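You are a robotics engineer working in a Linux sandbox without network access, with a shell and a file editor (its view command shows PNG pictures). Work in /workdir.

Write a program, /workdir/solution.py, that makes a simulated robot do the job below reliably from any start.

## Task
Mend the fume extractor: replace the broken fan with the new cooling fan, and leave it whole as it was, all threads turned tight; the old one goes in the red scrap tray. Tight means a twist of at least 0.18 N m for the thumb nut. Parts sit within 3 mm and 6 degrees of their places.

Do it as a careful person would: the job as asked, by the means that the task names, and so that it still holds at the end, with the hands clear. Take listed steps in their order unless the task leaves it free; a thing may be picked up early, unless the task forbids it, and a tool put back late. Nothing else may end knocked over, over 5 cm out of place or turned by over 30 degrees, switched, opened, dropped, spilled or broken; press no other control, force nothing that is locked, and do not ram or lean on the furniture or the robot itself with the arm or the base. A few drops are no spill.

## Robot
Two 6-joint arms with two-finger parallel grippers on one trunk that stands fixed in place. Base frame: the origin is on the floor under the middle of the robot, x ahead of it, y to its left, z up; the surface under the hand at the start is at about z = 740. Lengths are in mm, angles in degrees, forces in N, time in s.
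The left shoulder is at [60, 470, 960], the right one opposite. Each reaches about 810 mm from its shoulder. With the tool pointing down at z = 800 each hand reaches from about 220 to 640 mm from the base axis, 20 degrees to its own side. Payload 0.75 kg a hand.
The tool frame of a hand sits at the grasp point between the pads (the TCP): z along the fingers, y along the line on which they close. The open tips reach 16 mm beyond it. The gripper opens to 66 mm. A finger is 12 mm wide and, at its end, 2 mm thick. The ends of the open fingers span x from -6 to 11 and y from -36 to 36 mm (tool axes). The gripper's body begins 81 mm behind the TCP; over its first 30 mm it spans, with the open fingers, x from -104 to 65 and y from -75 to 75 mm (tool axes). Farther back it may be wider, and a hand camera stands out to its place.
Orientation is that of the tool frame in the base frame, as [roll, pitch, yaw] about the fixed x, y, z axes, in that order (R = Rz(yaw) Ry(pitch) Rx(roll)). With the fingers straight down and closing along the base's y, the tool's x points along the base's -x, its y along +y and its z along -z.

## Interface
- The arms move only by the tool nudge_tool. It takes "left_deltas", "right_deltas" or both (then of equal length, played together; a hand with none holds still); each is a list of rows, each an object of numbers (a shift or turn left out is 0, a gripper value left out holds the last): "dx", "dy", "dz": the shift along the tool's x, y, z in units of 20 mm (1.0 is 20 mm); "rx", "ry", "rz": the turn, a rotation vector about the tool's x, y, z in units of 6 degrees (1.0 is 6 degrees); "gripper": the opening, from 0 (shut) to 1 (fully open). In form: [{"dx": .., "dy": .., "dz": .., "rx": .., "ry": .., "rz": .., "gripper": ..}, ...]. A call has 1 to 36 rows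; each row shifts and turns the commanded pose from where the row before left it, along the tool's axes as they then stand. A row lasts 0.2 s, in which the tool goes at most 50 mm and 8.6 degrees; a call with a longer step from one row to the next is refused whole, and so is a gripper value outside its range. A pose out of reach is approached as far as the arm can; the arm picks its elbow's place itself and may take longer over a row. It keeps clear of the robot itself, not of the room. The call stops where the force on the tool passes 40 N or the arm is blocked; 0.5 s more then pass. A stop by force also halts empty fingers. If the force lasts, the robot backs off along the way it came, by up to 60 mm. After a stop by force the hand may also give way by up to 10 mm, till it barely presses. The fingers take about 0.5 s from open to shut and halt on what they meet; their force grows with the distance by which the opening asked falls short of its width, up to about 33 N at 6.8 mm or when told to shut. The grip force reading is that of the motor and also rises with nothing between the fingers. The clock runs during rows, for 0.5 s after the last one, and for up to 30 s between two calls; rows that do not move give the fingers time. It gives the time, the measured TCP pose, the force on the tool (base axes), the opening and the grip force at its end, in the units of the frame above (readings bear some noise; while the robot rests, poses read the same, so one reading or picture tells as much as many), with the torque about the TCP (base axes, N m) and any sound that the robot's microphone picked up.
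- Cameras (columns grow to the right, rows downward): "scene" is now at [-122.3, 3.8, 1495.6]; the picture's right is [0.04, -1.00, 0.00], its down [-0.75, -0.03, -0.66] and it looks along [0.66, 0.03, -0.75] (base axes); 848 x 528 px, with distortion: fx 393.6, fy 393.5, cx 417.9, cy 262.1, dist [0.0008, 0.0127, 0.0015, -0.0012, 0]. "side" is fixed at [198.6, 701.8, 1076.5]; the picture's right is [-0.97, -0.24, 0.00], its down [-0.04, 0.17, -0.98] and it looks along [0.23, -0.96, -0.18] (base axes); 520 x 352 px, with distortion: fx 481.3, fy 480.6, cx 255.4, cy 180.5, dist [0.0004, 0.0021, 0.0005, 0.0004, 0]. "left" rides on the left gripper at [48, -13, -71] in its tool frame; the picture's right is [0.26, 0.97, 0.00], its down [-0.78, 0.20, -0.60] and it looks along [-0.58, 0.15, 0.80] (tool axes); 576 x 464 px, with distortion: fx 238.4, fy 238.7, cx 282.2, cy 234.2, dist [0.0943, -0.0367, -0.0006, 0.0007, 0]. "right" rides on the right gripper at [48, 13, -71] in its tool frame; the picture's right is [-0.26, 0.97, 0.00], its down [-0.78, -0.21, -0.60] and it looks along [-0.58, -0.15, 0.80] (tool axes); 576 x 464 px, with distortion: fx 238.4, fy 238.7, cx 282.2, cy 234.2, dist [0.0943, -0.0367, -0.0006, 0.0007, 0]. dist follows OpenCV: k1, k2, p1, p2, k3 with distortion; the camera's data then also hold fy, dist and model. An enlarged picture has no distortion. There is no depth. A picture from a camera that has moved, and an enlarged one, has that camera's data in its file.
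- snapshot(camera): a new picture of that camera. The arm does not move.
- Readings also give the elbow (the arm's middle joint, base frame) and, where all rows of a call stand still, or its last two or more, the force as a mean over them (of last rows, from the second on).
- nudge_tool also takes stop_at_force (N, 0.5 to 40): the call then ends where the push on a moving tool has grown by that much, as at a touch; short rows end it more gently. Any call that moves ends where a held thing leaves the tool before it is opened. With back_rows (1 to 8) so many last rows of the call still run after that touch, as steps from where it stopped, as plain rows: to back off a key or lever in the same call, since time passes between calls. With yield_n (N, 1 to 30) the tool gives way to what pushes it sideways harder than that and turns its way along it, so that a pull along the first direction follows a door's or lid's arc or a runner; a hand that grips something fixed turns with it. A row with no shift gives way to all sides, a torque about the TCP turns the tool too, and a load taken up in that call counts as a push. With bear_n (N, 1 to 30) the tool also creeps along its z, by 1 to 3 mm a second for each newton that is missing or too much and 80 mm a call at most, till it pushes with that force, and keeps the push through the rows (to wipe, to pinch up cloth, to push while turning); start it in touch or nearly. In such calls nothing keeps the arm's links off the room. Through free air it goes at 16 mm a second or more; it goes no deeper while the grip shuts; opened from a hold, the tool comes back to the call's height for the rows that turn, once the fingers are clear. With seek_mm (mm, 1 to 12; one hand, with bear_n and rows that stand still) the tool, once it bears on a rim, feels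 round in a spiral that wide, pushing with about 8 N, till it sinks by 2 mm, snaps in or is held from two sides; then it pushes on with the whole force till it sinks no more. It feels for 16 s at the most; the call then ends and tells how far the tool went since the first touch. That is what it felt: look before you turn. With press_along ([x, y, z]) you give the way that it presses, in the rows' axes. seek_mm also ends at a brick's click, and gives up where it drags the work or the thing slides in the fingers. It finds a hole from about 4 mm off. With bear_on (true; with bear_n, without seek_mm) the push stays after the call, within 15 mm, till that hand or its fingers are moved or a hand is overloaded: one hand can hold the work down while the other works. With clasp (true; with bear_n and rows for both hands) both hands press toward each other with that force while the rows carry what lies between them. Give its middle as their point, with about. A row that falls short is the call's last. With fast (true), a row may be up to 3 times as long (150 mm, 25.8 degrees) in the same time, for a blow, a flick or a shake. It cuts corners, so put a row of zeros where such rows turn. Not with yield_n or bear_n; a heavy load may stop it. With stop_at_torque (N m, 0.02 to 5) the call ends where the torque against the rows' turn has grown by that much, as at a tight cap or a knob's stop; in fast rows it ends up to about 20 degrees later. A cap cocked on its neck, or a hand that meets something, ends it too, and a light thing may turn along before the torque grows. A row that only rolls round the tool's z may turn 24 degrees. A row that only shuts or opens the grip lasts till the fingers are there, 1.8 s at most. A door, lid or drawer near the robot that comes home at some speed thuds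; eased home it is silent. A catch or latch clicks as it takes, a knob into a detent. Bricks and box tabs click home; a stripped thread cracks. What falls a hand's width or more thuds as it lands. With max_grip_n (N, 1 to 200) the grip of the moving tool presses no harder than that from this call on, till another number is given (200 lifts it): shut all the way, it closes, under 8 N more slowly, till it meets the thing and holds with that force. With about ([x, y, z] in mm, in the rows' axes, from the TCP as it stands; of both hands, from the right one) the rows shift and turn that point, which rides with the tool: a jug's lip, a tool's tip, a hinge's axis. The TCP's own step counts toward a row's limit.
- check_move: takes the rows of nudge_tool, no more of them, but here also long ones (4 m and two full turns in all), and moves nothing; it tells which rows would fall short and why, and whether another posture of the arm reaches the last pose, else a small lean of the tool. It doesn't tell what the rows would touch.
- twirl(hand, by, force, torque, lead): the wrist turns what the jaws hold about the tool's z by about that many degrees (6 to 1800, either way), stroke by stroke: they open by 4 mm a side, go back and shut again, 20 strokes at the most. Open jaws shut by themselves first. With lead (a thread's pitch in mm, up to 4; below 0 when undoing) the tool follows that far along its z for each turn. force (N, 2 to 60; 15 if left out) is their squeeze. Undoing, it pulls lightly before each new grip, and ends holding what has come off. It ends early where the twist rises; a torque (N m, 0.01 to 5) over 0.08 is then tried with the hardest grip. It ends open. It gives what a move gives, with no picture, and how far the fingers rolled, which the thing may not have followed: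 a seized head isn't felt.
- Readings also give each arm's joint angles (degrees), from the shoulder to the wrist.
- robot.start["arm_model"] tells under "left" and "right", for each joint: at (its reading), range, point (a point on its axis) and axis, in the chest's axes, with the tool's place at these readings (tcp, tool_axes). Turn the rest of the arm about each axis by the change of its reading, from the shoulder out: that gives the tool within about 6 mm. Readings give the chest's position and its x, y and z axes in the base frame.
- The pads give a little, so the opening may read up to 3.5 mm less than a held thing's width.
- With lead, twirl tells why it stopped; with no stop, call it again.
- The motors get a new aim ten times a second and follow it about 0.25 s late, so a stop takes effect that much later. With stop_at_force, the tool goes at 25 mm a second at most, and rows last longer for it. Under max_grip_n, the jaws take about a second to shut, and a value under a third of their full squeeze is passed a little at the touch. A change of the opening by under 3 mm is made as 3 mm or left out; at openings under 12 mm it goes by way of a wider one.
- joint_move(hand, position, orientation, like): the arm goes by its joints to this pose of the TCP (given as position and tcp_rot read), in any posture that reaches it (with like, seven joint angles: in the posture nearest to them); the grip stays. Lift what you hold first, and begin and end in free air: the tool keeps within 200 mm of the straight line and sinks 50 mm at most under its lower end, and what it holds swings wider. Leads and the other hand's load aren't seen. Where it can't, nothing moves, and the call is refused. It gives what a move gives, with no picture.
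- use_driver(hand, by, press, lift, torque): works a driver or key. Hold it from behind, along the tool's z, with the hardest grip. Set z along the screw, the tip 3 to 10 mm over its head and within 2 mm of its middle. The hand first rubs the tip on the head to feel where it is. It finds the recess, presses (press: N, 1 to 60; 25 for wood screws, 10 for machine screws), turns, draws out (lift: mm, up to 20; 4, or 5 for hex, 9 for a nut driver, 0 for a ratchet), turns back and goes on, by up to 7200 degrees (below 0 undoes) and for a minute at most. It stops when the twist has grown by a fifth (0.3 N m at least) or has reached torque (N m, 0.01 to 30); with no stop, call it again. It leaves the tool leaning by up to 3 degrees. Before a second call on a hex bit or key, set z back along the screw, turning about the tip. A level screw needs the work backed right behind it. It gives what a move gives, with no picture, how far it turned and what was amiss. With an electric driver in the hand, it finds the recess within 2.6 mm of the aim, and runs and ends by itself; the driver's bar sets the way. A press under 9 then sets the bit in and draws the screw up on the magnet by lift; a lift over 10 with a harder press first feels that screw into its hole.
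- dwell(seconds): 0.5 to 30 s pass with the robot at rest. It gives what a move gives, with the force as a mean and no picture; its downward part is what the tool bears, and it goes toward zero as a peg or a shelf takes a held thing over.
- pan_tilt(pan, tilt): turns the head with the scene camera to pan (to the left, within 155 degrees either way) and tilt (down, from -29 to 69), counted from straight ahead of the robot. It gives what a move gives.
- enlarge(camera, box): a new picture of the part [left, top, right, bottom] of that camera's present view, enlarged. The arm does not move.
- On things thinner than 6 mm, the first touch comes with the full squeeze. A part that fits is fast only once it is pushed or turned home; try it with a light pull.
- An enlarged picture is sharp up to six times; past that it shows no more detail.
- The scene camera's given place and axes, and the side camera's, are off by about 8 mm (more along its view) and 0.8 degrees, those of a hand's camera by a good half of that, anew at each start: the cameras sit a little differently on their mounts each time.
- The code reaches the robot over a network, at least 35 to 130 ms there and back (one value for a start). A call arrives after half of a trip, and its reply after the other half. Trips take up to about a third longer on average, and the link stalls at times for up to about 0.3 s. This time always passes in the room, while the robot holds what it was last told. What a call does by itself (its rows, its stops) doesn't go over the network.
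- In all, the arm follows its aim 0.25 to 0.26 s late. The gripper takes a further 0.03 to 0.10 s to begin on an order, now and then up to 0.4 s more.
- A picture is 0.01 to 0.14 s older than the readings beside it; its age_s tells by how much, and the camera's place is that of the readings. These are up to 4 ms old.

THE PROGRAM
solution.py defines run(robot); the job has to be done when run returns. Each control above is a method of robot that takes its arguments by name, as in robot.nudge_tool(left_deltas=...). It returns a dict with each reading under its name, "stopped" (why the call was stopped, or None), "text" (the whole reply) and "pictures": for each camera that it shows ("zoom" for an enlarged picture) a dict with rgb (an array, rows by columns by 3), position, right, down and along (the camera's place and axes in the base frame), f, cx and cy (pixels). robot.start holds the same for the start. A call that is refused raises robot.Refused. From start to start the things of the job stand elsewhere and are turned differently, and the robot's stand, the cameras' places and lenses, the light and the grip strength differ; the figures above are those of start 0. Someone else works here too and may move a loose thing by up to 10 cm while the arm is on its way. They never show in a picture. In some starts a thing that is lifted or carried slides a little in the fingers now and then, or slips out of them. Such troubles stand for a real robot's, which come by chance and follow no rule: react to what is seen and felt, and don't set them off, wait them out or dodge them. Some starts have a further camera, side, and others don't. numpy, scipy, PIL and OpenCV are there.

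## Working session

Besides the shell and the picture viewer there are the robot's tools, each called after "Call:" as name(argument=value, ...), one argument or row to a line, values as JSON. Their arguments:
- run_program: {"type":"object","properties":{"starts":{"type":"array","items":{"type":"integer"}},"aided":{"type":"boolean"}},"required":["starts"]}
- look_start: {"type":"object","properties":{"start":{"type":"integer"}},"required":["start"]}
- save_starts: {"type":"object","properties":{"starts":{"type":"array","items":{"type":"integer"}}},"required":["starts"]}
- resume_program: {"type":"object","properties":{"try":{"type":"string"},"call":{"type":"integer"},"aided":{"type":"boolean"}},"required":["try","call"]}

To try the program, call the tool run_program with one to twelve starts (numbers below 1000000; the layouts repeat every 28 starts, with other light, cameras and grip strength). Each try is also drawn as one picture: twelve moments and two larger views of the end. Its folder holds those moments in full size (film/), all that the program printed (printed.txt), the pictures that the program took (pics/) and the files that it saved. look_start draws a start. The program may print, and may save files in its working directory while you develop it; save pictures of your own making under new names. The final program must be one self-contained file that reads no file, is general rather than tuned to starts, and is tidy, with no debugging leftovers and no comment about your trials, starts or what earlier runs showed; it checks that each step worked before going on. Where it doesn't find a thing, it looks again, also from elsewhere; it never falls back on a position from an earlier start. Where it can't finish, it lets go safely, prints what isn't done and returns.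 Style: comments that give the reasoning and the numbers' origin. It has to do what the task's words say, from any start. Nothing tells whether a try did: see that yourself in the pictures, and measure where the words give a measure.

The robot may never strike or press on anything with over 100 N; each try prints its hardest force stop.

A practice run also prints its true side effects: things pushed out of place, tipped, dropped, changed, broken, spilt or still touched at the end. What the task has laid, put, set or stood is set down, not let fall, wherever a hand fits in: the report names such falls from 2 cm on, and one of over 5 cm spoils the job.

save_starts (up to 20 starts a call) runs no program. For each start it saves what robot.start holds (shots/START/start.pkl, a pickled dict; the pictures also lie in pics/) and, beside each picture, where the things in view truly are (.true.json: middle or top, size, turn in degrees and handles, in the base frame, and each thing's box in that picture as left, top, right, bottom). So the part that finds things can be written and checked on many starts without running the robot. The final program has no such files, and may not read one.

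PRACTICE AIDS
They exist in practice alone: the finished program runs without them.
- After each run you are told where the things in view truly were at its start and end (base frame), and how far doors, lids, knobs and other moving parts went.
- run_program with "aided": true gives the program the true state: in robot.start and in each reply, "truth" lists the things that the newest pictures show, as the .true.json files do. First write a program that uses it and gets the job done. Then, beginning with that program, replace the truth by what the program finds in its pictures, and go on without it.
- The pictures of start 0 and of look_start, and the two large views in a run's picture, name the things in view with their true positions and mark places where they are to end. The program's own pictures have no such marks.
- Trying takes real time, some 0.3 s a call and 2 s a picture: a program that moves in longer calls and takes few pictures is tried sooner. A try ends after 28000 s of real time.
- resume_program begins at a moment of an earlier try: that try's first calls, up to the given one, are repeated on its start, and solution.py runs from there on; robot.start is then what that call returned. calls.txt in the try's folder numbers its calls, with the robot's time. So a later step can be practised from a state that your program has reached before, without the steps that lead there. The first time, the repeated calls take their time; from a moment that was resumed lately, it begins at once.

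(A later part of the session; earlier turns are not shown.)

View /workdir/pics/a.png

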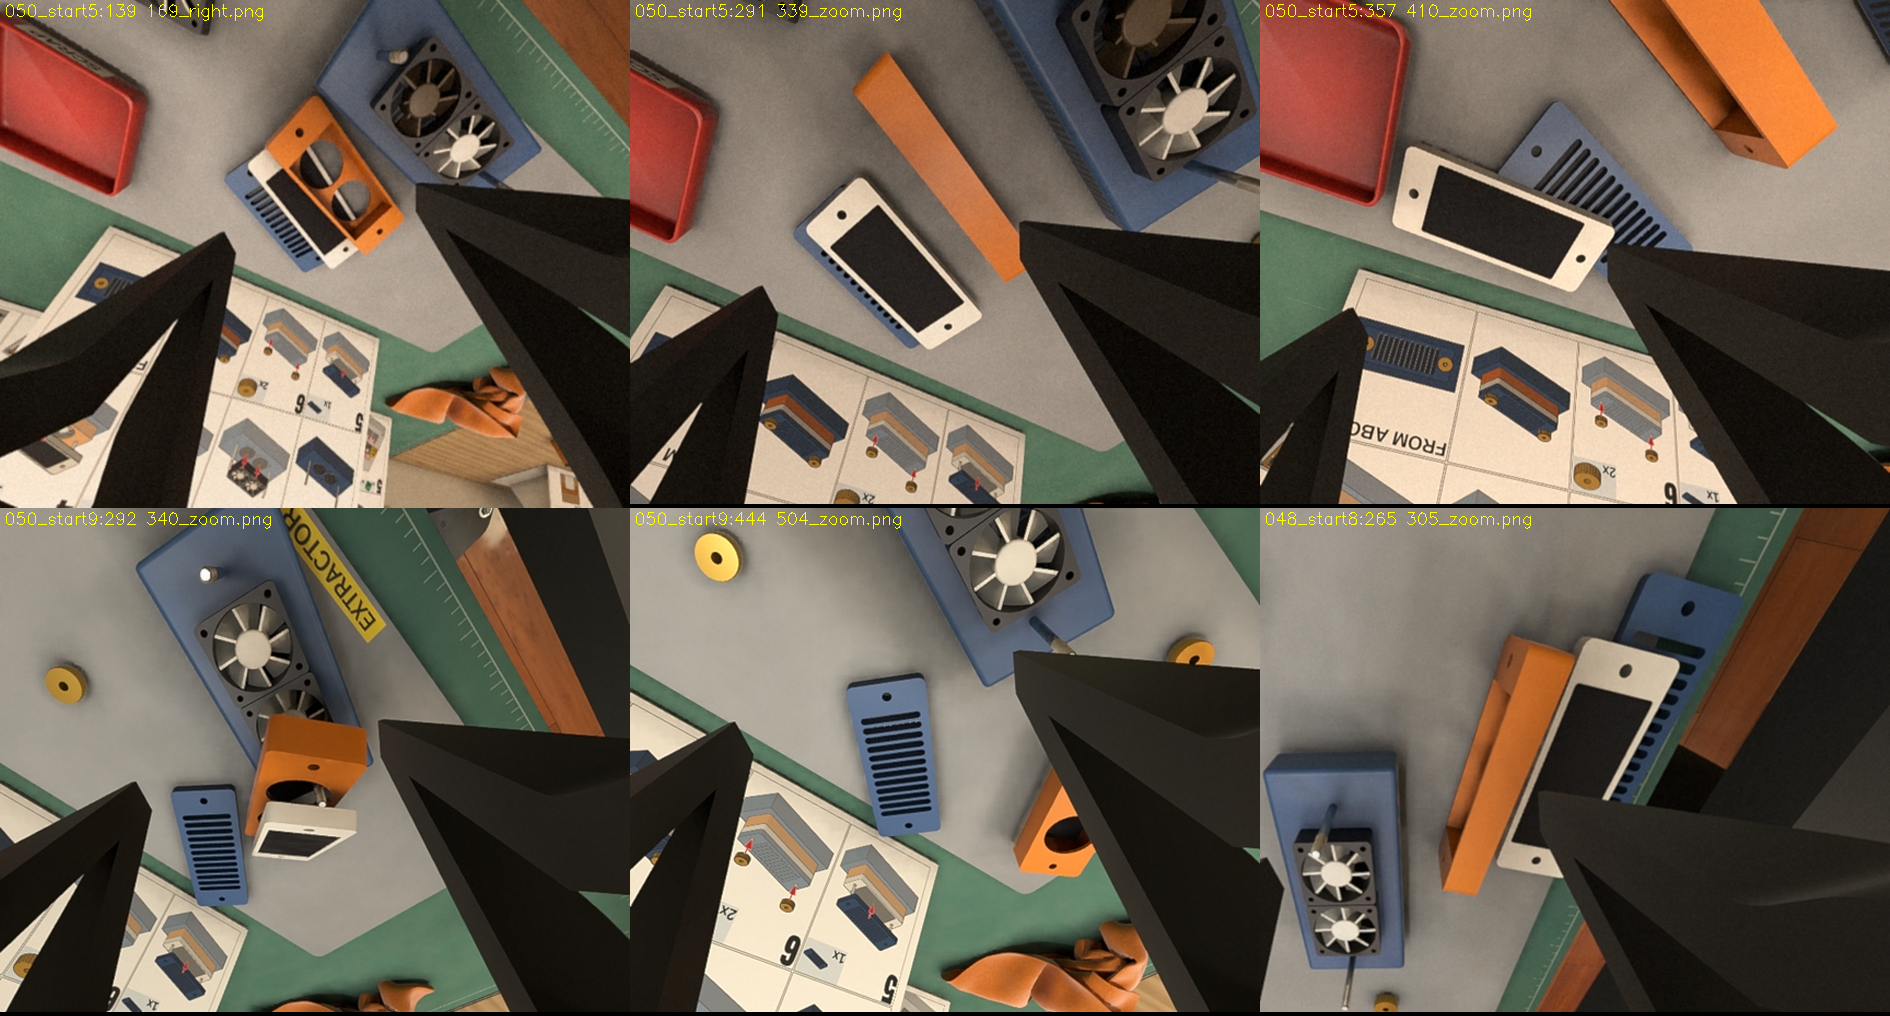

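```bash
cd /workdir/dev; wc -l p[0-9]_*.py h.py; cat build.sh; cat x3.txt; echo ----; cat x4.txt; echo ----; cat p8_*.py
```

```text
    86 p1_geom.py
   326 p2_vision.py
    45 p3_kin.py
   205 p4_shapes.py
   297 p5_hand.py
   425 p6_bench.py
   262 p7_plan.py
   683 p8_job.py
   110 h.py
  2439 total
#!/bin/bash
# usage: build.sh 'python code for run' -> solution.py = program parts + harness + that code
cd /workdir
(cat dev/p[0-9]_*.py dev/h.py; echo; echo "$1") > solution.py
python3 -c "import ast;ast.parse(open('/workdir/solution.py').read())"
def run(robot):
    g=np.random.default_rng(int(abs(robot.start['left_position'][0])*10+abs(robot.start['right_position'][1])*1000+np.asarray(robot.start['pictures']['scene']['rgb']).sum()%1000))
    for k,n in ((2,35),(3,35),(4,45),(6,35),(7,55),(8,60),(9,45),(10,45)):
        if g.random()<(0.3 if k in (4,8) else 0.5): SAB[k]=int(g.integers(2,n))
    print(SAB); run_steps(robot)
----
def run(robot):
    g=np.random.default_rng(int(abs(robot.start['left_position'][0])*10+abs(robot.start['right_position'][1])*1000+np.asarray(robot.start['pictures']['scene']['rgb']).sum()%1000))
    k,n=((4,45),(8,60))[g.integers(2)]; SAB[k]=int(g.integers(2,n))
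    print(SAB); run_steps(robot,None,9)
----


# ----------------------------------------------------------------------------------------------
# The job
# ----------------------------------------------------------------------------------------------

FIRM, GENTLE = 200.0, 15.0  # grip limits in N: none, and enough to spin a free nut
TOUCHING = np.zeros(3)  # the force for a move that may touch but isn't to push
TRIES = 7
FAILURES = (Trouble, ValueError)  # a picture that shows too little can leave a fit without a solution
THREAD = 5.8  # mm above the grille at which a nut's thread begins to bear
STROKE = 300.0  # the wrist rolls 175 degrees either way; a stroke moves a nut by 0.8 mm
TWIST = 0.29  # N m, read twice; the joint's friction and the noise take up to 0.08 of that, and 0.18 is asked


class Job:
    def __init__(self, robot):
        self.bench = Bench(robot)
        self.plan = Planner(self.bench)
        self.home = None  # where the extractor stood at first
        self.fan_side = None  # the seat of the broken fan

    # -- getting about

    def rise(self, hand):
        """The way straight up to the height for travel, drawing in if the arm would be too stretched there."""
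        return [hand.drawn_in(raised(hand.pose()), 7)] if hand.pose()[2, 3] < TRAVEL_Z - 5 else []

    def park(self, hand):
        """Beside the board, out of the other hand's and the scene camera's way."""
        goal = upright((310, 420 * hand.side, 980), -10 * hand.side) @ DOWN
        if norm(hand.miss(goal)) > 40:
            hand.move(*self.rise(hand), goal, step=40 if self.bench.load(hand) is None else 20)

    def travel(self, hand, goal, opening=None):
        """Come down on the goal from above."""
        for other in self.bench.hands:
            if other is not hand:
                self.park(other)
        hand.move(*self.rise(hand), raised(goal), opening=opening, step=35 if self.bench.load(hand) is None else 20)
        if goal[2, 3] < TRAVEL_Z:
            hand.move(goal, step=15)

    def whole_view(self):
        for hand in self.bench.hands:
            self.park(hand)
        points = self.bench.board_points(50, 20)
        return self.bench.scene_view([points, points + 100 * UP])

    def survey(self, *things):
        """Find the loose things: with the scene camera, and what that doesn't show with the hands' cameras."""
        bench = self.bench
        missing = bench.survey(self.whole_view(), things or bench.loose())
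        for hand, x in [(hand, x) for x in (420, 320) for hand in bench.hands[::-1]]:
            if missing:
                self.travel(hand, self.lookout(hand, x, 160, bench.board))
                missing = bench.survey(hand.view(), missing)
        for thing in missing:  # nothing is touched without another look, which then tells more
            thing.missed += 1
            if thing.local is None:
                raise Trouble(f"the {thing.name} was not found")

    def lookout(self, hand, x, y, target):
        """A pose high over the hand's side of the board, the camera looking toward the target."""
        way = target[:2, 3] - (x, y * hand.side)
        return hand.drawn_in(upright((x, y * hand.side, 930), np.degrees(np.arctan2(way[1], way[0]))) @ DOWN, 2 * SLACK)

    def calibrate(self, hand):
        """Learn how the hand's camera sits, and how far the arm is from its readings."""
        base = self.bench.base
        x, y = base.pose()[:2, 3]
        for nearer, aside in ((0, 140), (90, 130), (140, 40), (40, 190)):
            self.travel(hand, self.lookout(hand, min(x, 430) - nearer, y * hand.side + aside, base.pose()), opening=66)
            try:
                hand.find_fingers()
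                return self.bench.look(hand, base, within=45, least=0.7)  # 6 degrees at 250 mm, and 15 mm
            except Trouble as trouble:
                print(f"Looking from elsewhere, since {trouble}.")
        raise Trouble(f"the {hand.name} hand's camera could not be calibrated")

    def get_ready(self):
        bench = self.bench
        for hand in bench.hands:
            hand.rebase()
            self.park(hand)
        bench.level_scene()
        self.survey(bench.base)
        for hand in bench.hands:
            self.calibrate(hand)
        self.survey()
        self.home = bench.base.pose()

    # -- taking and leaving things

    def grasp(self, hand, thing, tool):
        """Bring the tool to this pose on the thing, looking on the way down, and take hold."""
        bench, root = self.bench, thing.root()
        grip = inv(thing.pose()) @ tool
        clear = thing.top() - tool[2, 3] + TIP + 9  # the tips are then 9 mm above it
        up = unit(UP - tool[:3, 1] * tool[2, 1])  # along the pads, also where the thing lies aslant
        self.travel(hand, shift(*(clear + 35) * up) @ tool, self.plan.opening(thing))
        bench.look(hand, root)
        hand.place(shift(*clear * up) @ thing.pose() @ grip, within=2, height=3, tries=2)
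        view = bench.look(hand, root)
        if root is not thing:
            bench.measure(view, thing, [1.5, 1.5, 3, 2, 2, 2 if thing.period else 0])
        hand.place(shift(*clear * up) @ thing.pose() @ grip, within=1.2, height=4, tries=2)
        hand.move(thing.pose() @ grip, step=6, force=TOUCHING)
        if abs(hand.miss(thing.pose() @ grip)[2]) > 2:
            hand.move(thing.pose() @ grip, force=TOUCHING)
        if hand.miss(thing.pose() @ grip)[2] > 4.5:
            raise Trouble(f"the fingers did not get down beside the {thing.name}")
        hand.play([hand.rest(), 0], max_grip_n=FIRM)
        if not self.holds(hand, thing):
            raise Trouble(f"the fingers did not close on the {thing.name}")
        thing.put(hand, inv(hand.pose()) @ thing.pose())
        root.doubt = np.maximum(root.doubt, [1, 1, 0, 0, 0, 1])

    def holds(self, hand, thing):
        """The pads give a little, so the gap may read 3.5 mm less than the thing's width."""
        width = 2 * (self.bench.stack if thing is self.bench.base else thing).half[1]
        return width - 4 < hand.gap() < width + 2.5

    def lift(self, hand, height):
        """Straight up and slowly, to clear pegs and studs."""
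        hand.move(shift(z=height) @ hand.pose(), step=4, force=UP * 0.5)

    def sinks_to(self, hand, goal):
        hand.move(goal, step=3, force=TOUCHING)
        return hand.miss(goal)[2] < 6

    def release(self, hand, thing, host=None):
        """Open and go up till the fingers are clear."""
        bench = self.bench
        pose = thing.pose()
        hand.play([hand.rest(), self.plan.opening(thing)])
        if host is None:
            bench.lay(thing, pose, 2)
        else:
            thing.put(host, inv(host.pose()) @ pose)
            thing.fallen = False
            host.doubt = np.maximum(host.doubt, [1, 1, 0, 0, 0, 1])
        hand.move(shift(z=thing.top() + TIP + 12 - hand.pose()[2, 3]) @ hand.pose(), step=7, force=TOUCHING)

    def pick(self, thing, stop, lean=36):
        """Take the thing so that it can be left at the stop with no more lean, if need be by way of free spots.

        Gives the hand and the pose that was chosen at the stop."""
        grips = self.plan.grips(thing, lean)
        for _ in range(4):
            choice = self.plan.fetch(thing, grips, stop)
            if choice is not None:
                return self.take(thing, *choice)
            self.set_down(*self.take(thing, *self.plan.relay(thing, grips, stop)))
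        raise Trouble(f"the {thing.name} gets no nearer to its place")

    def take(self, thing, hand, grip, poses):
        on_studs = thing.fallen or thing.period == 180 and thing.host is self.bench.base  # or may be
        self.grasp(hand, thing, poses[0] @ grip)
        self.lift(hand, 68 if on_studs else 16)
        self.bench.look(hand)
        return hand, poses[1]

    def put_aside(self, hand, looking=True):
        """Set the hand's load down on the nearest free spot, if need be the way that it lay before."""
        thing = self.bench.load(hand)
        for stop in (self.plan.aside(thing), self.plan.free_spots(thing, thing.pose()[:3, 3])):
            choice = self.plan.choose(thing, [inv(thing.local)], stop, hands=[hand])
            if choice is not None:
                return self.set_down(hand, choice[2][0], stop.host, looking)
        raise Trouble(f"there is no room for the {thing.name}")

    def move_aside(self, thing, lean=36):
        stop = self.plan.aside(thing)
        # A layer hides the pile from the camera, and a thing that is being turned over tumbles once it is let go.
        self.set_down(*self.pick(thing, stop, lean), stop.host, looking=stop.host is None and not thing.fallen)

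    def set_down(self, hand, pose, host=None, looking=True):
        """Leave the hand's load at this pose on the board, in the tray or on a pile."""
        bench, thing = self.bench, self.bench.load(hand)
        local = pose if host is None else inv(host.pose()) @ pose

        def at(height):
            return shift(z=height) @ (local if host is None else host.pose() @ local) @ inv(thing.local)
        self.travel(hand, at(25 if looking and host is None else 55))
        if looking:
            bench.look(hand, host)
            hand.move(at(8), step=8)
        for height in [-3] if looking else range(46, -4, -7):  # by feel, in steps that can't press hard
            if not self.sinks_to(hand, at(height)):
                break
        self.release(hand, thing, host)
        if looking:
            view = bench.look(hand, thing.root())
            if host is not None:
                bench.measure(view, thing, [5, 5, 3, 3, 3, 5], reach=10)

    def land(self, hand, seat, top, observe):
        """Lower the load onto pins whose tips are `top` mm over its seat, till it is well on them.

        Their tips guide it from about 1.5 mm off. Where it stays up, the soft arm presses with 6 N at most,
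        and the next try aims a little aside, since the cameras may be out by as much."""
        base, thing = self.bench.base, self.bench.load(hand)
        ends = np.outer(SIDES, [0.8 * thing.half[0] * bool(thing.period), 0, 0])

        def tips():
            return base.pose() @ shift(*aside, top) @ seat

        def offsets():
            return apply(inv(tips()) @ thing.pose(), ends) - ends

        def is_on():
            observe()
            return offsets()[:, 2].max() < -2
        for aside in ((0, 0), (0, 0), (0, 1), (0, -1), (1, 0), (-1, 0)):
            hand.place(shift(z=5) @ tips() @ inv(thing.local), step=4, within=2, height=2.5, tries=2)
            for _ in range(5):
                observe()
                if np.linalg.norm(offsets()[:, :2], axis=1).max() < 0.8:
                    break
                hand.trim(thing.pose(), tips())
            for _ in range(int((offsets()[:, 2].mean() + 10) / 1.5)):
                if offsets()[:, 2].mean() > -3.5:
                    hand.trim(thing.pose(), tips(), sink=1.5)
            if is_on():
                return
            if thing.period != 180:  # the cover would swing in the fingers once one end had found its stud
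                hand.seek()
                if is_on():
                    return
            hand.move(shift(z=7 - offsets()[:, 2].min()) @ hand.pose(), step=3, force=TOUCHING)
        raise Trouble(f"the {thing.name} does not go on its pins")

    # -- sliding the extractor

    def slide(self, goal):
        """At 10 N it is too heavy to carry, so it is slid, with 6 N of its weight taken off its rubber feet."""
        bench, base = self.bench, self.bench.base
        choice = self.plan.slide_plan(goal)
        if choice is None:
            raise Trouble("the extractor can't be slid to its place")
        hand, grip = choice
        self.grasp(hand, base, base.pose() @ grip)
        pull = 3.0
        for _ in range(6):
            start = levelled(base.pose(), BOARD_Z)
            if near(start, goal, 8, 6):
                break
            way = goal[:3, 3] - start[:3, 3]
            count = int(max(norm(way) / 5, angle_of(inv(start) @ goal) / 2.5)) + 1
            hand.move(*(between(start, goal, k / count) @ inv(base.local) for k in range(1, count + 1)),
                      force=min(pull, norm(way) / 1.5) * unit(way) + 6 * UP)
            # The soft arm stops 2.5 mm short for each newton that is missing.
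            pull = np.clip(pull + (goal - base.pose())[:3, 3] @ unit(way) / 2.5, 0, 14)
        self.release(hand, base)
        bench.lay(base, base.pose(), 6)
        bench.look(hand, base, within=30)

    def make_room(self):
        """Bring the extractor within reach, and the new fan out of its way first if it has to be."""
        bench, fan = self.bench, self.bench.new_fan
        for _ in range(5):
            goal = self.plan.working_pose()
            if goal is None:
                self.set_down(*self.pick(fan, self.plan.free_spots(fan, (bench.tray.pose()[:3, 3] + fan.pose()[:3, 3]) / 2)))
            elif near(bench.base.pose(), goal, 10, 8):
                return
            else:
                self.slide(goal)
        raise Trouble("the extractor could not be brought within reach")

    def slide_home(self):
        for _ in range(4):
            self.survey(self.bench.base)
            if near(self.bench.base.pose(), self.home, 22, 12):  # 50 mm and 30 degrees would be out of place
                return
            self.slide(self.home)
        raise Trouble("the extractor did not slide back")

    # -- the nuts

    def nut_hand(self, side):
        tool = self.bench.base.pose() @ nut_seat(side) @ NUT_GRIP
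        return max(self.bench.hands, key=lambda hand: hand.slack(tool))

    def stroke_start(self, hand, nut, angle):
        """The tool on the nut, rolled back by half of the coming stroke."""
        tool = levelled(nut.pose(), nut.pose()[2, 3]) @ NUT_GRIP
        return upright(nut.pose()[:3, 3], hand.bearing(tool) + angle / 2) @ NUT_GRIP
< truncated lines 317-408 >
....nut_lift(hand, side)
            if tight and lift < 3.5:  # the camera is good to about 2 mm in height
                nut.local = nut_seat(side)
                return hand.move(shift(z=30) @ hand.pose(), step=10)
        raise Trouble("the nut does not come tight")

    def spin_on(self, hand, nut):
        """One quick, light stroke; tells whether the nut got hard to turn before its end."""
        hand.place(self.stroke_start(hand, nut, STROKE), tries=2)
        aim = hand.rest()
        pressed = aim + hand.pushing(aim, -3 * UP)
        snug = hand.play([aim, 0, pressed, hand.rolled(pressed, STROKE)], max_grip_n=GENTLE, stop_at_torque=0.15)
        back = hand.rest()
        hand.play([back, self.plan.opening(nut), np.r_[back[:5], aim[5]]])
        return snug

    def tighten(self, hand, nut):
        """One stroke with the full grip, in steps that shrink as the twist grows; tells whether the nut is tight.

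        Once it is snug the twist grows by up to 0.027 N m a degree, and at 0.45 N m the whole extractor would turn."""
        hand.place(self.stroke_start(hand, nut, STROKE) @ shift(-1), tries=2)  # nearer the middle of the pads
        first = hand.rest()
        hand.play([first, 0], max_grip_n=FIRM)
        start, turned, twists = hand.pose(), 0.0, [0.0, 0.0]
        while turned < STROKE - 10 and min(twists[-2:]) < TWIST and self.holds(hand, nut) and norm(hand.miss(start)[:2]) < 6:
            step = np.clip((0.4 - max(twists[-3:])) / 0.027, 2.0, 13.0)
            hand.play([hand.rolled(hand.aim, step)] * 2)
            turned += step
            twists.append(hand.read("torque")[2])
        tight = min(twists[-2:]) >= TWIST and self.holds(hand, nut)
        back = hand.rest()
        hand.play([back, self.plan.opening(nut), np.r_[back[:5], first[5]]])
        return tight

    # -- the cover and the fans

    def open_cover(self):
        for piece in self.bench.cover():
            if piece.host is self.bench.base:
                self.move_aside(piece)

    def find_broken(self):
        bench, base = self.bench, self.bench.base
        for hand in bench.hands:
            self.park(hand)
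        view = bench.scene_view(apply(base.pose(), [(120 * x, 70 * y, z) for x, y in SQUARE for z in (0, 100)]))
        broken = [side for side in SIDES if not bench.is_white(view, base.pose() @ fan_seat(side))]
        if len(broken) != 1:
            raise Trouble("it is not plain which fan is broken")
        self.fan_side = broken[0]
        bench.old_fan.put(base, fan_seat(self.fan_side))
        bench.kept_fan.put(base, fan_seat(-self.fan_side))

    def scrap_fan(self):
        bench = self.bench
        if bench.old_fan.host is not bench.tray:
            self.set_down(*self.pick(bench.old_fan, self.plan.in_tray()), bench.tray)

    def fit_fan(self):
        bench, base, fan = self.bench, self.bench.base, self.bench.new_fan
        hand, pose = self.pick(fan, self.plan.on_pegs(self.fan_side), lean=23)
        seat = inv(base.pose()) @ pose
        # The fans stand only 1 mm apart, so it passes its neighbour's top 3 mm farther out.
        for height in (70, 30, 14):
            goal = base.pose() @ shift(3 * self.fan_side, 0, height) @ seat @ inv(fan.local)
            if height == 70:
                self.travel(hand, goal)
            else:
                hand.move(goal, step=8)
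            bench.look(hand, base)
        self.land(hand, seat, 6, lambda: bench.look(hand, base))  # the pegs are 6 mm high
        hand.move(base.pose() @ seat @ shift(z=-3) @ inv(fan.local), step=2.5, force=TOUCHING)
        self.release(hand, fan, base)
        bench.measure(bench.look(hand, base, without=fan), fan, [3, 3, 4, 4, 4, 4])
        off = inv(seat) @ fan.local
        if norm(off[:3, 3]) > 2 or angle_of(off) > 4:
            raise Trouble("the new fan does not sit on its pegs")
        fan.local = seat

    def watch_cover(self, piece):
        """The cover hides the base from its own hand's camera, so two other cameras compare them.

        Neither tells distance well, but they look from different sides."""
        bench, base = self.bench, self.bench.base
        hand, guess = piece.host, piece.pose()
        points = [apply(t.pose(), [(x * t.half[0], y * t.half[1], z) for x, y in SQUARE for z in (0, 50)]) for t in (base, piece)]
        information, pull = [], []
        for view, tilt in ((bench.scene_view(points), 0.15), (bench.other(hand).close_view(points), 3)):
            hiders = view.hiders + [(make_jaws(hand.gap()).joined(GRIPPER), inv(view.pose) @ hand.pose())]
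            fit = sight(bench.masked(view, hiders, base), base.shape(True), base.shape(), base.pose(), 20, [10, 10, 10, tilt, tilt, 3])
            if fit.share > GOOD_FIT:
                view.pose = base.pose() @ inv(fit.pose) @ view.pose
                fit = sight(bench.masked(view, hiders, piece), piece.shape(True), piece.shape(), guess, 8, [4, 4, 4, 3, 3, 3])
            if fit.share > GOOD_FIT:
                information.append(fit.information)
                pull.append(fit.information @ twist(inv(guess) @ fit.pose))
        if not information:
            raise Trouble(f"the {piece.name} can't be made out from the side")
        stiffness = np.diag(1 / np.r_[5, 5, 2, np.radians([3, 3, 3])] ** 2)
        piece.local = piece.local @ untwist(np.linalg.solve(sum(information) + stiffness, sum(pull)))

    def put_on_studs(self, piece):
        bench, base, top = self.bench, self.bench.base, STUD_TOP - piece.seat[2, 3]
        hand, pose = self.pick(piece, Stop([base.pose() @ piece.seat], base), lean=23)
        self.travel(hand, pose @ shift(z=top + 17) @ inv(piece.local))
        watcher, (x, y) = bench.other(hand), pose[:2, 3]
        post = self.lookout(watcher, x - 30, y * watcher.side + 270, pose) @ shift(z=20) @ turn("y", 18)
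        watcher.move(watcher.drawn_in(post, SLACK), step=40)
        for _ in range(3):
            self.watch_cover(piece)
            self.land(hand, piece.seat, top, lambda: self.watch_cover(piece))
            # From here the studs guide it, and a correction would only jam it. Their play lets the
            # shroud's rim catch on the fans, so it first goes just past their tops.
            seated = shift(z=pose[2, 3] - piece.pose()[2, 3]) @ hand.pose()
            if all(self.sinks_to(hand, shift(z=height) @ seated) for height in (FAN_H - 10, -2)):
                self.release(hand, piece, base)
                piece.local = piece.seat
                return
            self.lift(hand, top + 9 - hand.miss(seated)[2])
        raise Trouble(f"the {piece.name} does not go down on the studs")

    def close_cover(self):
        for piece in self.bench.cover()[::-1]:
            if piece.host is not self.bench.base:
                self.put_on_studs(piece)
        self.bench.cover()

    # -- what has fallen

    def likely_places(self):
        """Where the things fell, then where the scene camera shows their colours."""
        bench = self.bench
        yield from (thing.middle() for thing in bench.fallen())
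        for thing in bench.fallen():
            yield from bench.patches(bench.unlike(self.whole_view(), thing), thing)[:3]

    def find_fallen(self):
        """Look closely and from several sides till some of the fallen things show; others may lie under them."""
        visited = []
        for place in self.likely_places():
            if any(norm((place - other)[:2]) < 40 for other in visited):
                continue
            visited.append(place)
            hand = max(self.bench.hands, key=lambda hand: hand.slack(shift(*place) @ DOWN))
            for yaw in (0, -65, 65):
                post = upright((max(place[0], 320), place[1], 960), hand.bearing(shift(*place)) + yaw * hand.side) @ shift(-40) @ DOWN
                try:
                    self.travel(hand, hand.drawn_in(post, SLACK), opening=66)
                except Trouble as trouble:
                    print(f"Looking from elsewhere, since {trouble}.")
                    continue
                seen = self.bench.spot(hand, place)
                if seen:
                    return seen
        raise Trouble(f"the fallen {self.bench.fallen()[0].name} was not found")

    def settle(self, thing):
        """A fallen thing can stay as it is if it lies face up: free on the board, or at its place on the studs."""
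        bench, base, pose = self.bench, self.bench.base, thing.pose()
        if not thing.fallen or thing.tip or tilt_of(pose) > 10:
            return
        off = (inv(base.pose()) @ pose)[:3, 3]
        for side, nut in bench.nuts.items():
            lift = off - nut_seat(side)[:3, 3]
            if nut is thing and norm(lift[:2]) < 7 and lift[2] < 10:
                nut.put(base, nut_seat(side, np.clip(lift[2], 0, THREAD)))
                nut.fallen = False
        if thing in bench.layers and norm(off - thing.seat[:3, 3]) < 4:
            for layer in bench.layers[bench.layers.index(thing):]:  # nothing else could hold it at that height
                layer.put(base, layer.seat)
                layer.fallen = False
        elif abs(pose[2, 3] - BOARD_Z) < 7 and self.plan.room(thing, pose[None])[0] > 5:
            thing.fallen = False
            bench.lay(thing, pose, 3)

    def drag(self, thing):
        """Draw a thing that can't be gripped as it lies a little way with the shut fingertips."""
        hand, tool, way = self.plan.drag_plan(thing)
        touch = inv(thing.pose()) @ tool
        self.travel(hand, shift(z=thing.top() - tool[2, 3] + 55) @ tool, opening=66)
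        self.bench.look(hand, thing)
        tool = thing.pose() @ touch
        hand.move(shift(z=12) @ tool, opening=0, step=8)
        self.sinks_to(hand, tool)
        sink = (tool[2, 3] - TIP - BOARD_Z - thing.height) * (20 < tilt_of(thing.pose()) < 78)
        hand.move(shift(*way - sink * UP) @ tool, step=3, force=4 * unit(way) - 5 * UP)
        hand.move(raised(hand.pose()), step=10, force=TOUCHING)
        thing.local = shift(*way) @ thing.local

    def retrieve(self):
        """Get all that has fallen to lie face up and free, the uppermost first."""
        bench = self.bench
        for _ in range(12):
            if not bench.fallen():
                return
            seen = self.find_fallen()
            bench.see_clutter(self.whole_view())
            for thing in seen:
                self.settle(thing)
            for thing in sorted(set(seen) & set(bench.fallen()), key=lambda thing: (thing.fumbled, -thing.middle()[2]))[:1]:
                thing.fumbled += 1
                if self.plan.choose(thing, self.plan.grips(thing, max(LEANS)), Stop([thing.pose()])) is None:
                    self.drag(thing)
                else:
                    self.move_aside(thing, max(LEANS))
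                thing.fumbled -= 1
        raise Trouble("what has fallen does not come to lie face up")

    # -- the whole

    def stand_back(self):
        """Leave what is gripped but not carried, note what has slipped out, and take the hands out of the way."""
        bench = self.bench
        for hand in bench.hands:
            thing = bench.load(hand)
            if thing is bench.base:
                self.release(hand, thing)
            elif thing is not None and self.holds(hand, thing):
                self.lift(hand, max(TRAVEL_Z - hand.pose()[2, 3], 0))
            elif thing is not None:
                print(f"The {thing.name} has slipped out of the hand.")
                bench.drop(thing)
            if bench.load(hand) is None and hand.gap() < 36:
                hand.play([hand.rest(), 38])
        for hand in sorted(bench.hands, key=lambda hand: -hand.pose()[2, 3]):
            self.park(hand)

    def empty_hands(self):
        bench = self.bench
        for hand in bench.hands:
            if bench.load(hand) is not None:
                with contextlib.suppress(Trouble):  # then it counts as missed
                    bench.look(hand)
                bench.see_clutter(self.whole_view())
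                self.put_aside(hand, looking=False)
                self.park(hand)

    def recover(self):
        """See where things are now, and get all that is loose to lie face up on the board."""
        bench = self.bench
        self.empty_hands()
        for thing in (*bench.loose(), *bench.nuts.values()):
            if thing.missed > 1 and thing.local is not None and thing not in (bench.base, bench.tray):
                bench.drop(thing)
        if not bench.fallen():  # or it might cover what is looked for
            self.survey()
        self.retrieve()
        bench.clutter = bench.clutter[:0]

    def check_work(self):
        """With the hands clear, see that the parts are still where they were put."""
        bench = self.bench
        self.survey()
        for part in (bench.old_fan, bench.stack, *bench.nuts.values()):
            bench.measure(bench.scene_view(apply(part.host.pose(), part.host.shape().tops)), part, [3, 3, 3, 3, 3, 3])

    def attempt(self, step):
        """Do a step; after trouble, stand back, see where things are now and try it again."""
        for tried in range(TRIES):
            try:
                if tried:
                    self.stand_back()
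                if tried and self.home is not None:
                    self.recover()
                return step()
            except FAILURES as trouble:
                print(f"Try {tried + 1} failed, since {trouble}.")
        raise Trouble(f"{TRIES} tries failed")

    def give_up(self):
        for step in (self.stand_back, self.empty_hands):
            try:
                step()
            except FAILURES as trouble:
                print(f"The hands may not be clear, since {trouble}.")

    def steps(self):
        return [("find the things", self.get_ready),
                ("bring the extractor within reach", self.make_room),
                ("take off the first nut", lambda: self.unscrew(-1)),
                ("take off the second nut", lambda: self.unscrew(1)),
                ("lift off the cover", self.open_cover),
                ("find the broken fan", self.find_broken),
                ("put the broken fan in the scrap tray", self.scrap_fan),
                ("fit the new fan", self.fit_fan),
                ("put the cover back", self.close_cover),
                ("screw on the first nut", lambda: self.screw_on(1)),
                ("screw on the second nut", lambda: self.screw_on(-1)),
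                ("slide the extractor back", self.slide_home),
                ("check the work", self.check_work)]


def run(robot):
    job = Job(robot)
    steps = job.steps()
    for done, (_, step) in enumerate(steps):
        try:
            job.attempt(step)
        except Trouble:
            job.give_up()
            print("Not done: " + "; ".join(name for name, _ in steps[done:]) + ".")
            return
    print("The extractor is mended and the broken fan lies in the scrap tray.")
```

```bash
cd /workdir/dev; sed -n 255,360p p8_job.py; cat h.py; cat f.sh
```

```text
        self.release(hand, base)
        bench.lay(base, base.pose(), 6)
        bench.look(hand, base, within=30)

    def make_room(self):
        """Bring the extractor within reach, and the new fan out of its way first if it has to be."""
        bench, fan = self.bench, self.bench.new_fan
        for _ in range(5):
            goal = self.plan.working_pose()
            if goal is None:
                self.set_down(*self.pick(fan, self.plan.free_spots(fan, (bench.tray.pose()[:3, 3] + fan.pose()[:3, 3]) / 2)))
            elif near(bench.base.pose(), goal, 10, 8):
                return
            else:
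                self.slide(goal)
        raise Trouble("the extractor could not be brought within reach")

    def slide_home(self):
        for _ in range(4):
            self.survey(self.bench.base)
            if near(self.bench.base.pose(), self.home, 22, 12):  # 50 mm and 30 degrees would be out of place
                return
            self.slide(self.home)
        raise Trouble("the extractor did not slide back")

    # -- the nuts

    def nut_hand(self, side):
        tool = self.bench.base.pose() @ nut_seat(side) @ NUT_GRIP
        return max(self.bench.hands, key=lambda hand: hand.slack(tool))

    def stroke_start(self, hand, nut, angle):
        """The tool on the nut, rolled back by half of the coming stroke."""
        tool = levelled(nut.pose(), nut.pose()[2, 3]) @ NUT_GRIP
        return upright(nut.pose()[:3, 3], hand.bearing(tool) + angle / 2) @ NUT_GRIP

    def nut_lift(self, hand, side, turned=True):
        """Look how many mm the nut stands above the grille.

        The camera tells the way to the nut far better than its distance. So the line of sight is cut
        with the nut's known height before it is turned, which tells where its stud is, and later with that stud."""
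        bench, base, nut = self.bench, self.bench.base, self.bench.nuts[side]
        base.doubt = np.maximum(base.doubt, [1, 1, 0, 0, 0, 1.5])  # a stroke may have shifted it
        view, before, seat = bench.look(hand, base), nut.local[:3, 3], nut_seat(side)[:3, 3]
        bench.measure(view, nut, [1.5, 1.5, 3, 0.5, 0.5, 0])
        eye = (inv(base.pose()) @ view.pose)[:3, 3] - NUT_H * UP
        ray = (nut.local[:3, 3] - eye) / (nut.local[2, 3] - eye[2])  # per mm of height
        height = eye[2] + (before - eye)[:2] @ ray[:2] / (ray[:2] @ ray[:2]) if turned else before[2]
        lift = np.clip(height - seat[2], 0, THREAD)
        nut.local = shift(*(eye + ray * (seat[2] + lift - eye[2])))
        if norm((nut.local[:3, 3] - seat)[:2]) > 5:
            bench.drop(nut)
            raise Trouble("the nut is not seen on its stud")
        return lift

    def reach_nut(self, hand, side, angle):
        nut = self.bench.nuts[side]
        self.travel(hand, shift(z=45) @ self.stroke_start(hand, nut, angle), self.plan.opening(nut))
        self.bench.look(hand, self.bench.base)
        hand.place(shift(z=18) @ self.stroke_start(hand, nut, angle), within=2, height=3, tries=2)
        return self.nut_lift(hand, side, turned=False)

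    def comes_off(self, hand, side):
        """Pull at the gripped nut, too lightly to lift the extractor; let go of it if it doesn't follow."""
        bench, nut, seated = self.bench, self.bench.nuts[side], hand.pose()
        on_stud = nut.local
        nut.put(hand, NUT_GRIP)
        try:
            hand.move(shift(z=8) @ seated, step=3, force=TOUCHING)
            bench.look(hand, bench.base)
            if (inv(bench.base.pose() @ nut_seat(side)) @ nut.pose())[2, 3] > 10:
                return True
        except Trouble as trouble:
            print(f"Taking hold of the nut anew, since {trouble}.")
        nut.put(bench.base, on_stud)
        hand.move(seated, step=3, force=TOUCHING)
        hand.play([hand.rest(), self.plan.opening(nut)])
        return False

    def unscrew(self, side):
        bench, nut, hand = self.bench, self.bench.nuts[side], self.nut_hand(side)
        if nut.host is not bench.base:
            return
        lift, spare = self.reach_nut(hand, side, -STROKE), 4
        for _ in range(20):
            hand.place(self.stroke_start(hand, nut, -STROKE), tries=2)
            aim = hand.rest()
            # A free nut rises no farther. Four strokes after it seemed nearly free it surely is.
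            spare -= lift > THREAD - 1.6
            if spare > 0:
                hand.play([aim, 0, hand.rolled(aim, -STROKE), self.plan.opening(nut), aim], max_grip_n=FIRM if lift < 0.5 else GENTLE)
                lift = self.nut_lift(hand, side)
                continue
            hand.play([aim, 0, hand.rolled(aim, -STROKE)], max_grip_n=GENTLE)
            if self.comes_off(hand, side):
                self.lift(hand, 10)
                return self.put_aside(hand)
            lift, spare = self.reach_nut(hand, side, -STROKE), 3
        raise Trouble("the nut does not come undone")

    def start_nut(self, side):
        """Set a loose nut on its stud."""
        bench, nut, base = self.bench, self.bench.nuts[side], self.bench.base
        hand, pose = self.pick(nut, Stop(nut.turns(base.pose() @ nut_seat(side)), base), lean=0)
        seat = inv(base.pose()) @ pose
        self.travel(hand, pose @ shift(z=70) @ inv(nut.local))


# ---- development harness
import pickle, json, os, traceback, sys
np.set_printoptions(precision=1, suppress=True, linewidth=220)
def tw(T): v=twist(T); v[3:]=np.degrees(v[3:]); return v
CALLS=[0]; TRUTH={}; LOG=open('log.txt','w'); NOW=[0]; NV=[0]
def log(*a): print('[%d %.0f]'%(CALLS[0],NOW[0]),*a,file=LOG,flush=True)
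_call=Link.call
def _counted(self,name,**a):
    CALLS[0]+=1
    r=_call(self,name,**a); NOW[0]=self.state['time_s']
    for t in r.get('truth',[]):
        if 'centre' in t and 'yaw' in t and not any(w in t['name'] for w in ('leaflet','cloth')): TRUTH.setdefault(CALLS[0],[]).append((t['name'].split()[-1] if 'broken' not in t['name'] else 'broken',[int(c) for c in t['centre']],t['yaw'],t['tilt']))
    if name=='nudge_tool':
        h='left' if 'left_deltas' in a else 'right'; rows=a[h+'_deltas']
        extra=[l for l in r['text'].split('\n') if l and not l.startswith(('left','right','chest','head','time','stops so far'))]; extra=[e.replace('; the commanded pose is now the measured one','') for e in extra]
        log(' ',h[0],len(rows),[round(x['gripper']*66) for x in rows if 'gripper' in x] or '',np.array(r[h+'_position']),'F',np.array(r[h+'_wrist_force']),'Tz',r[h+'_torque'][2],'gap',r[h+'_finger_gap'],'q6 %.1f'%r[h+'_joint angles'][-1] if abs(r[h+'_torque'][2])>0.12 else '',extra or '')
        if extra and not any(w in str(extra) for w in ('torque grew','first touch','stopped in row')): print('!',CALLS[0],str(extra)[:80])
    return r
Link.call=_counted
_sight=sight
def sight(view,plain,full,guess,reach,spread,**k):
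    f=_sight(view,plain,full,guess,reach,spread,**k); fr=sys._getframe(1)
    t=fr.f_locals.get('part') or (fr.f_locals.get('load') if fr.f_locals.get('load') is not None and reach==6 else fr.f_locals.get('thing'))
    if fr.f_code.co_name=='watch_cover': t=fr.f_locals['piece' if reach==8 else 'base']
    if fr.f_code.co_name=='recognise': RECO.append((f.count,round(f.share,2),int(np.degrees(np.arccos(np.clip(f.pose[2,2],-1,1)))),int(f.pose[2,3]))); return f
    log('   fit',fr.f_code.co_name,getattr(t,'name',''),'%.2f'%f.share,f.count,tw(inv(guess)@f.pose))
    if f.share<0.7 and fr.f_code.co_name!='search' or KEEP:
        NV[0]+=1
        pickle.dump(dict(pic=dict(rgb=view.rgb,f=view.f[0],fy=view.f[1],cx=view.c[0],cy=view.c[1],dist=view.dist,position=view.pose[:3,3],right=view.pose[:3,0],down=view.pose[:3,1],along=view.pose[:3,2]),hiders=[(s.blocks,p) for s,p in view.hiders],full=full.__dict__,plain=plain.__dict__,guess=guess,pose=f.pose,reach=reach,spread=spread),open('v%04d_%d.pkl'%(CALLS[0],NV[0]),'wb'))
    return f
KEEP=False; RECO=[]
def _wrap(cls,name,after=None):
    f=getattr(cls,name)
    def g(self,*a,**k):
        if after is None: log(name,*[x.name for x in a if hasattr(x,'name')])
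        r=f(self,*a,**k)
        if after: after(self,a,r)
        return r
    setattr(cls,name,g)
for n in ('grasp','release','set_down','land','slide','survey','tighten','spin_on','lift','stand_back','retrieve','put_on_studs'): _wrap(Job,n)
_wrap(Hand,'fix',lambda h,a,r:log('   err',h.name,np.degrees(h.error[:6]),h.error[6:]))
_wrap(Hand,'find_fingers',lambda h,a,r:log('   fingers',r,tw(h.mount)))
_wrap(Job,'nut_lift',lambda j,a,r:log('   LIFT %.1f'%r,(inv(nut_seat(a[1]))@j.bench.nuts[a[1]].local)[:2,3]))
_wrap(Planner,'choose',lambda p,a,r:log('   choose',a[0].name,r and (r[0].name,'lean %.0f'%np.degrees(np.arcsin(-r[1][2,0])),[np.r_[P[:3,3],yaw_of(P)] for P in r[2]])))
_wrap(Planner,'working_pose',lambda p,a,r:log('   working',r is not None and np.r_[r[:2,3],yaw_of(r)]))
_wrap(Hand,'seek')
_wrap(Bench,'find_load',lambda b,a,r:log('   load',tw(inv(DOWN)@a[2].local)[:3]*[-1,1,-1],'tilt %.0f'%tilt_of(a[2].local)))
SEEN={}
def _obs(b,a,r):
    if CALLS[0] in TRUTH:
        new=[t for t in TRUTH[CALLS[0]] if t[0] not in ('board',) and t not in SEEN.get(t[0],[])]
        for n in set(t[0] for t in new): SEEN[n]=[t for t in TRUTH[CALLS[0]] if t[0]==n]
        if new: log('   T',' '.join('%s%s/%g/%g'%(t[0],str(t[1]).replace(' ',''),t[2],t[3]) for t in new))
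_wrap(Bench,'look',_obs); _wrap(Job,'watch_cover',lambda j,a,r:(log('   rel',tw(inv(j.bench.base.pose()@a[0].seat)@a[0].pose())),_obs(j,a,r)))
def _reco(b,a,r):
    view,t,pt=a; NV[0]+=1; _obs(b,a,r); log('   RECO',t.name,pt,r is not None and np.r_[apply(r,t.height/2*UP),yaw_of(r),np.degrees(np.arccos(np.clip(r[2,2],-1,1)))],sorted(RECO)[::-1][:9:4]); RECO.clear()
    pickle.dump(dict(pic=dict(rgb=view.rgb,f=view.f[0],fy=view.f[1],cx=view.c[0],cy=view.c[1],dist=view.dist,position=view.pose[:3,3],right=view.pose[:3,0],down=view.pose[:3,1],along=view.pose[:3,2]),hiders=[(s.blocks,p) for s,p in view.hiders],full=t.shape().__dict__,name=t.name,point=pt,pose=shift(*pt) if r is None else r),open('r%04d.pkl'%CALLS[0],'wb'))
_rec=Bench.recognise; _wrap(Bench,"recognise",_reco)
# saboteur: lets go of a carried thing in mid-move
SAB={}; STEP=[0]; JOB=[None]; _play=Hand.play
def _sab(self,path,opening=None,**o):
    b=JOB[0].bench if JOB[0] else None; t=b and b.load(self); k=STEP[0]
    if SAB.get(k) and t is not None and t is not b.base and not any(np.isscalar(e) for e in path) and sys._getframe(2).f_code.co_name!='comes_off':
        if SAB[k]>len(path): SAB[k]-=len(path)
        else:
            n=SAB.pop(k); log('SABOTAGE',t.name,sys._getframe(2).f_code.co_name); print('[sab %s %d]'%(t.name,CALLS[0]),end=' ')
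            if n>2: _play(self,path[:n-2])
            plan=[];aim=self.aim
            for e in path[max(n-2,0):n+2]: plan+=self.rows(aim,e); aim=e
            rows=[r for r,_ in plan]; rows[min(1,len(rows)-1)]['gripper']=min(1,(self.gap()+9)/66); rows+=[{'dx':0.0}]*4+[{'gripper':0.0}]
            self.link.call('nudge_tool',**{self.name+'_deltas':rows[:36]}); self.rebase(); raise Trouble('sabotage')
    return _play(self,path,opening,**o)
Hand.play=_sab
def state(job): return ' '.join('%s%s'%(t.name.split()[0],np.r_[t.pose()[:3,3],yaw_of(t.pose())].round().astype(int)) for t in job.bench.things if t.local is not None)
def save(job,k):
    b=job.bench; b.link.call('dwell',seconds=0.5); idx=lambda h:None if h is None else ('h',b.hands.index(h)) if isinstance(h,Hand) else ('t',b.things.index(h))
    o=b.overview
    pickle.dump(dict(k=k,calls=CALLS[0],pictures={n:dict(p,rgb=np.asarray(p['rgb'])//255) for n,p in START[0]['pictures'].items() if n in ('left','right')},start={n:v for n,v in START[0].items() if n!='pictures'},hands=[{n:v for n,v in h.__dict__.items() if n not in('link','chain','camera')} for h in b.hands],things=[(idx(t.host),t.local,t.doubt) for t in b.things],board=b.board,overview=o.__dict__,job={n:v for n,v in job.__dict__.items() if n not in('bench','plan')}),open('ck%d.pk'%k,'wb'))
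START=[None]
def load_job(robot,path):
    d=pickle.load(open('/workdir/runs/'+path,'rb')); 
    class R: start=dict(d['start'],pictures=d.get('pictures') or pickle.load(open('/workdir/shots/%s/start.pkl'%path.split('/')[0].split('start')[1],'rb'))['pictures'])
    START[0]=R.start; job=Job(R); b=job.bench; b.link.robot=robot; b.link.state=robot.start; CALLS[0]=d['calls']
    for h,v in zip(b.hands,d['hands']): h.__dict__.update(v)
    for t,(i,local,doubt) in zip(b.things,d['things']): t.put(None if i is None else (b.hands if i[0]=='h' else b.things)[i[1]],local); t.doubt=doubt
    b.board=d['board']; b.overview=View.__new__(View); b.overview.__dict__.update(d['overview']); job.__dict__.update(d['job'])
    return job,d['k']
def run_steps(robot,path=None,last=99):
    if path: job,first=load_job(robot,path)
    else: job,first=Job(robot),0; START[0]=robot.start
    for k,(name,step) in list(enumerate(job.steps()))[first:last]:
        log('STEP',k,name); STEP[0]=k; JOB[0]=job
        def logged():
            try: return step()
            except Exception: log(traceback.format_exc()); print('(%d)'%CALLS[0],end=' '); raise
        rec=Job.recover
        def lrec():
            try: return rec(job)
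            except Exception: log(traceback.format_exc()); print('(%d)'%CALLS[0],end=' '); raise
        job.recover=lrec
        try: job.attempt(logged); del job.recover
        except Exception as e:
            print('FAILED',k,name,CALLS[0],repr(e)); log(traceback.format_exc()); print(state(job))
            try: job.give_up()
            except Exception as e: print('give_up crashed',repr(e))
            return job
        save(job,k+1); log('DONE',state(job)); log('CK %d@%d'%(k+1,CALLS[0]))
    print('all done',CALLS[0]); return job
#!/bin/bash
# f.sh run from to [keep-regex of T things]
grep -v "fit \|err \|^ \|^Trace\|^$\|\]   [lr] " /workdir/runs/$1/log.txt | awk -F'[][ ]' -v a=$2 -v b=$3 '/^\[/{p=($2>=a && $2<=b)} p' | grep -v "lift \|release\|stand_back\|survey\|Traceback\|retrieve\|set_down\|grasp\|^During" | python3 -c "
import sys,re
keep='${4:-nut}'
for l in sys.stdin:
    l=re.sub(' +',' ',l.rstrip().replace('array','').replace('<run_path>.',''))
    if ' T ' in l:
        h,t=l.split(' T '); t=[w for w in t.split() if re.match(keep,w)]
        if not t: continue
        l=h+' T '+' '.join(t)
    l=re.sub(r'(\d)\.\d*',r'\1',l) if 'choose' in l else l
    if 'RECO' in l: l=re.sub(r'\[\(.*?\)(.*)',lambda m:m.group(0).split(')')[0]+')',l)
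    print(l[:170])
"
```

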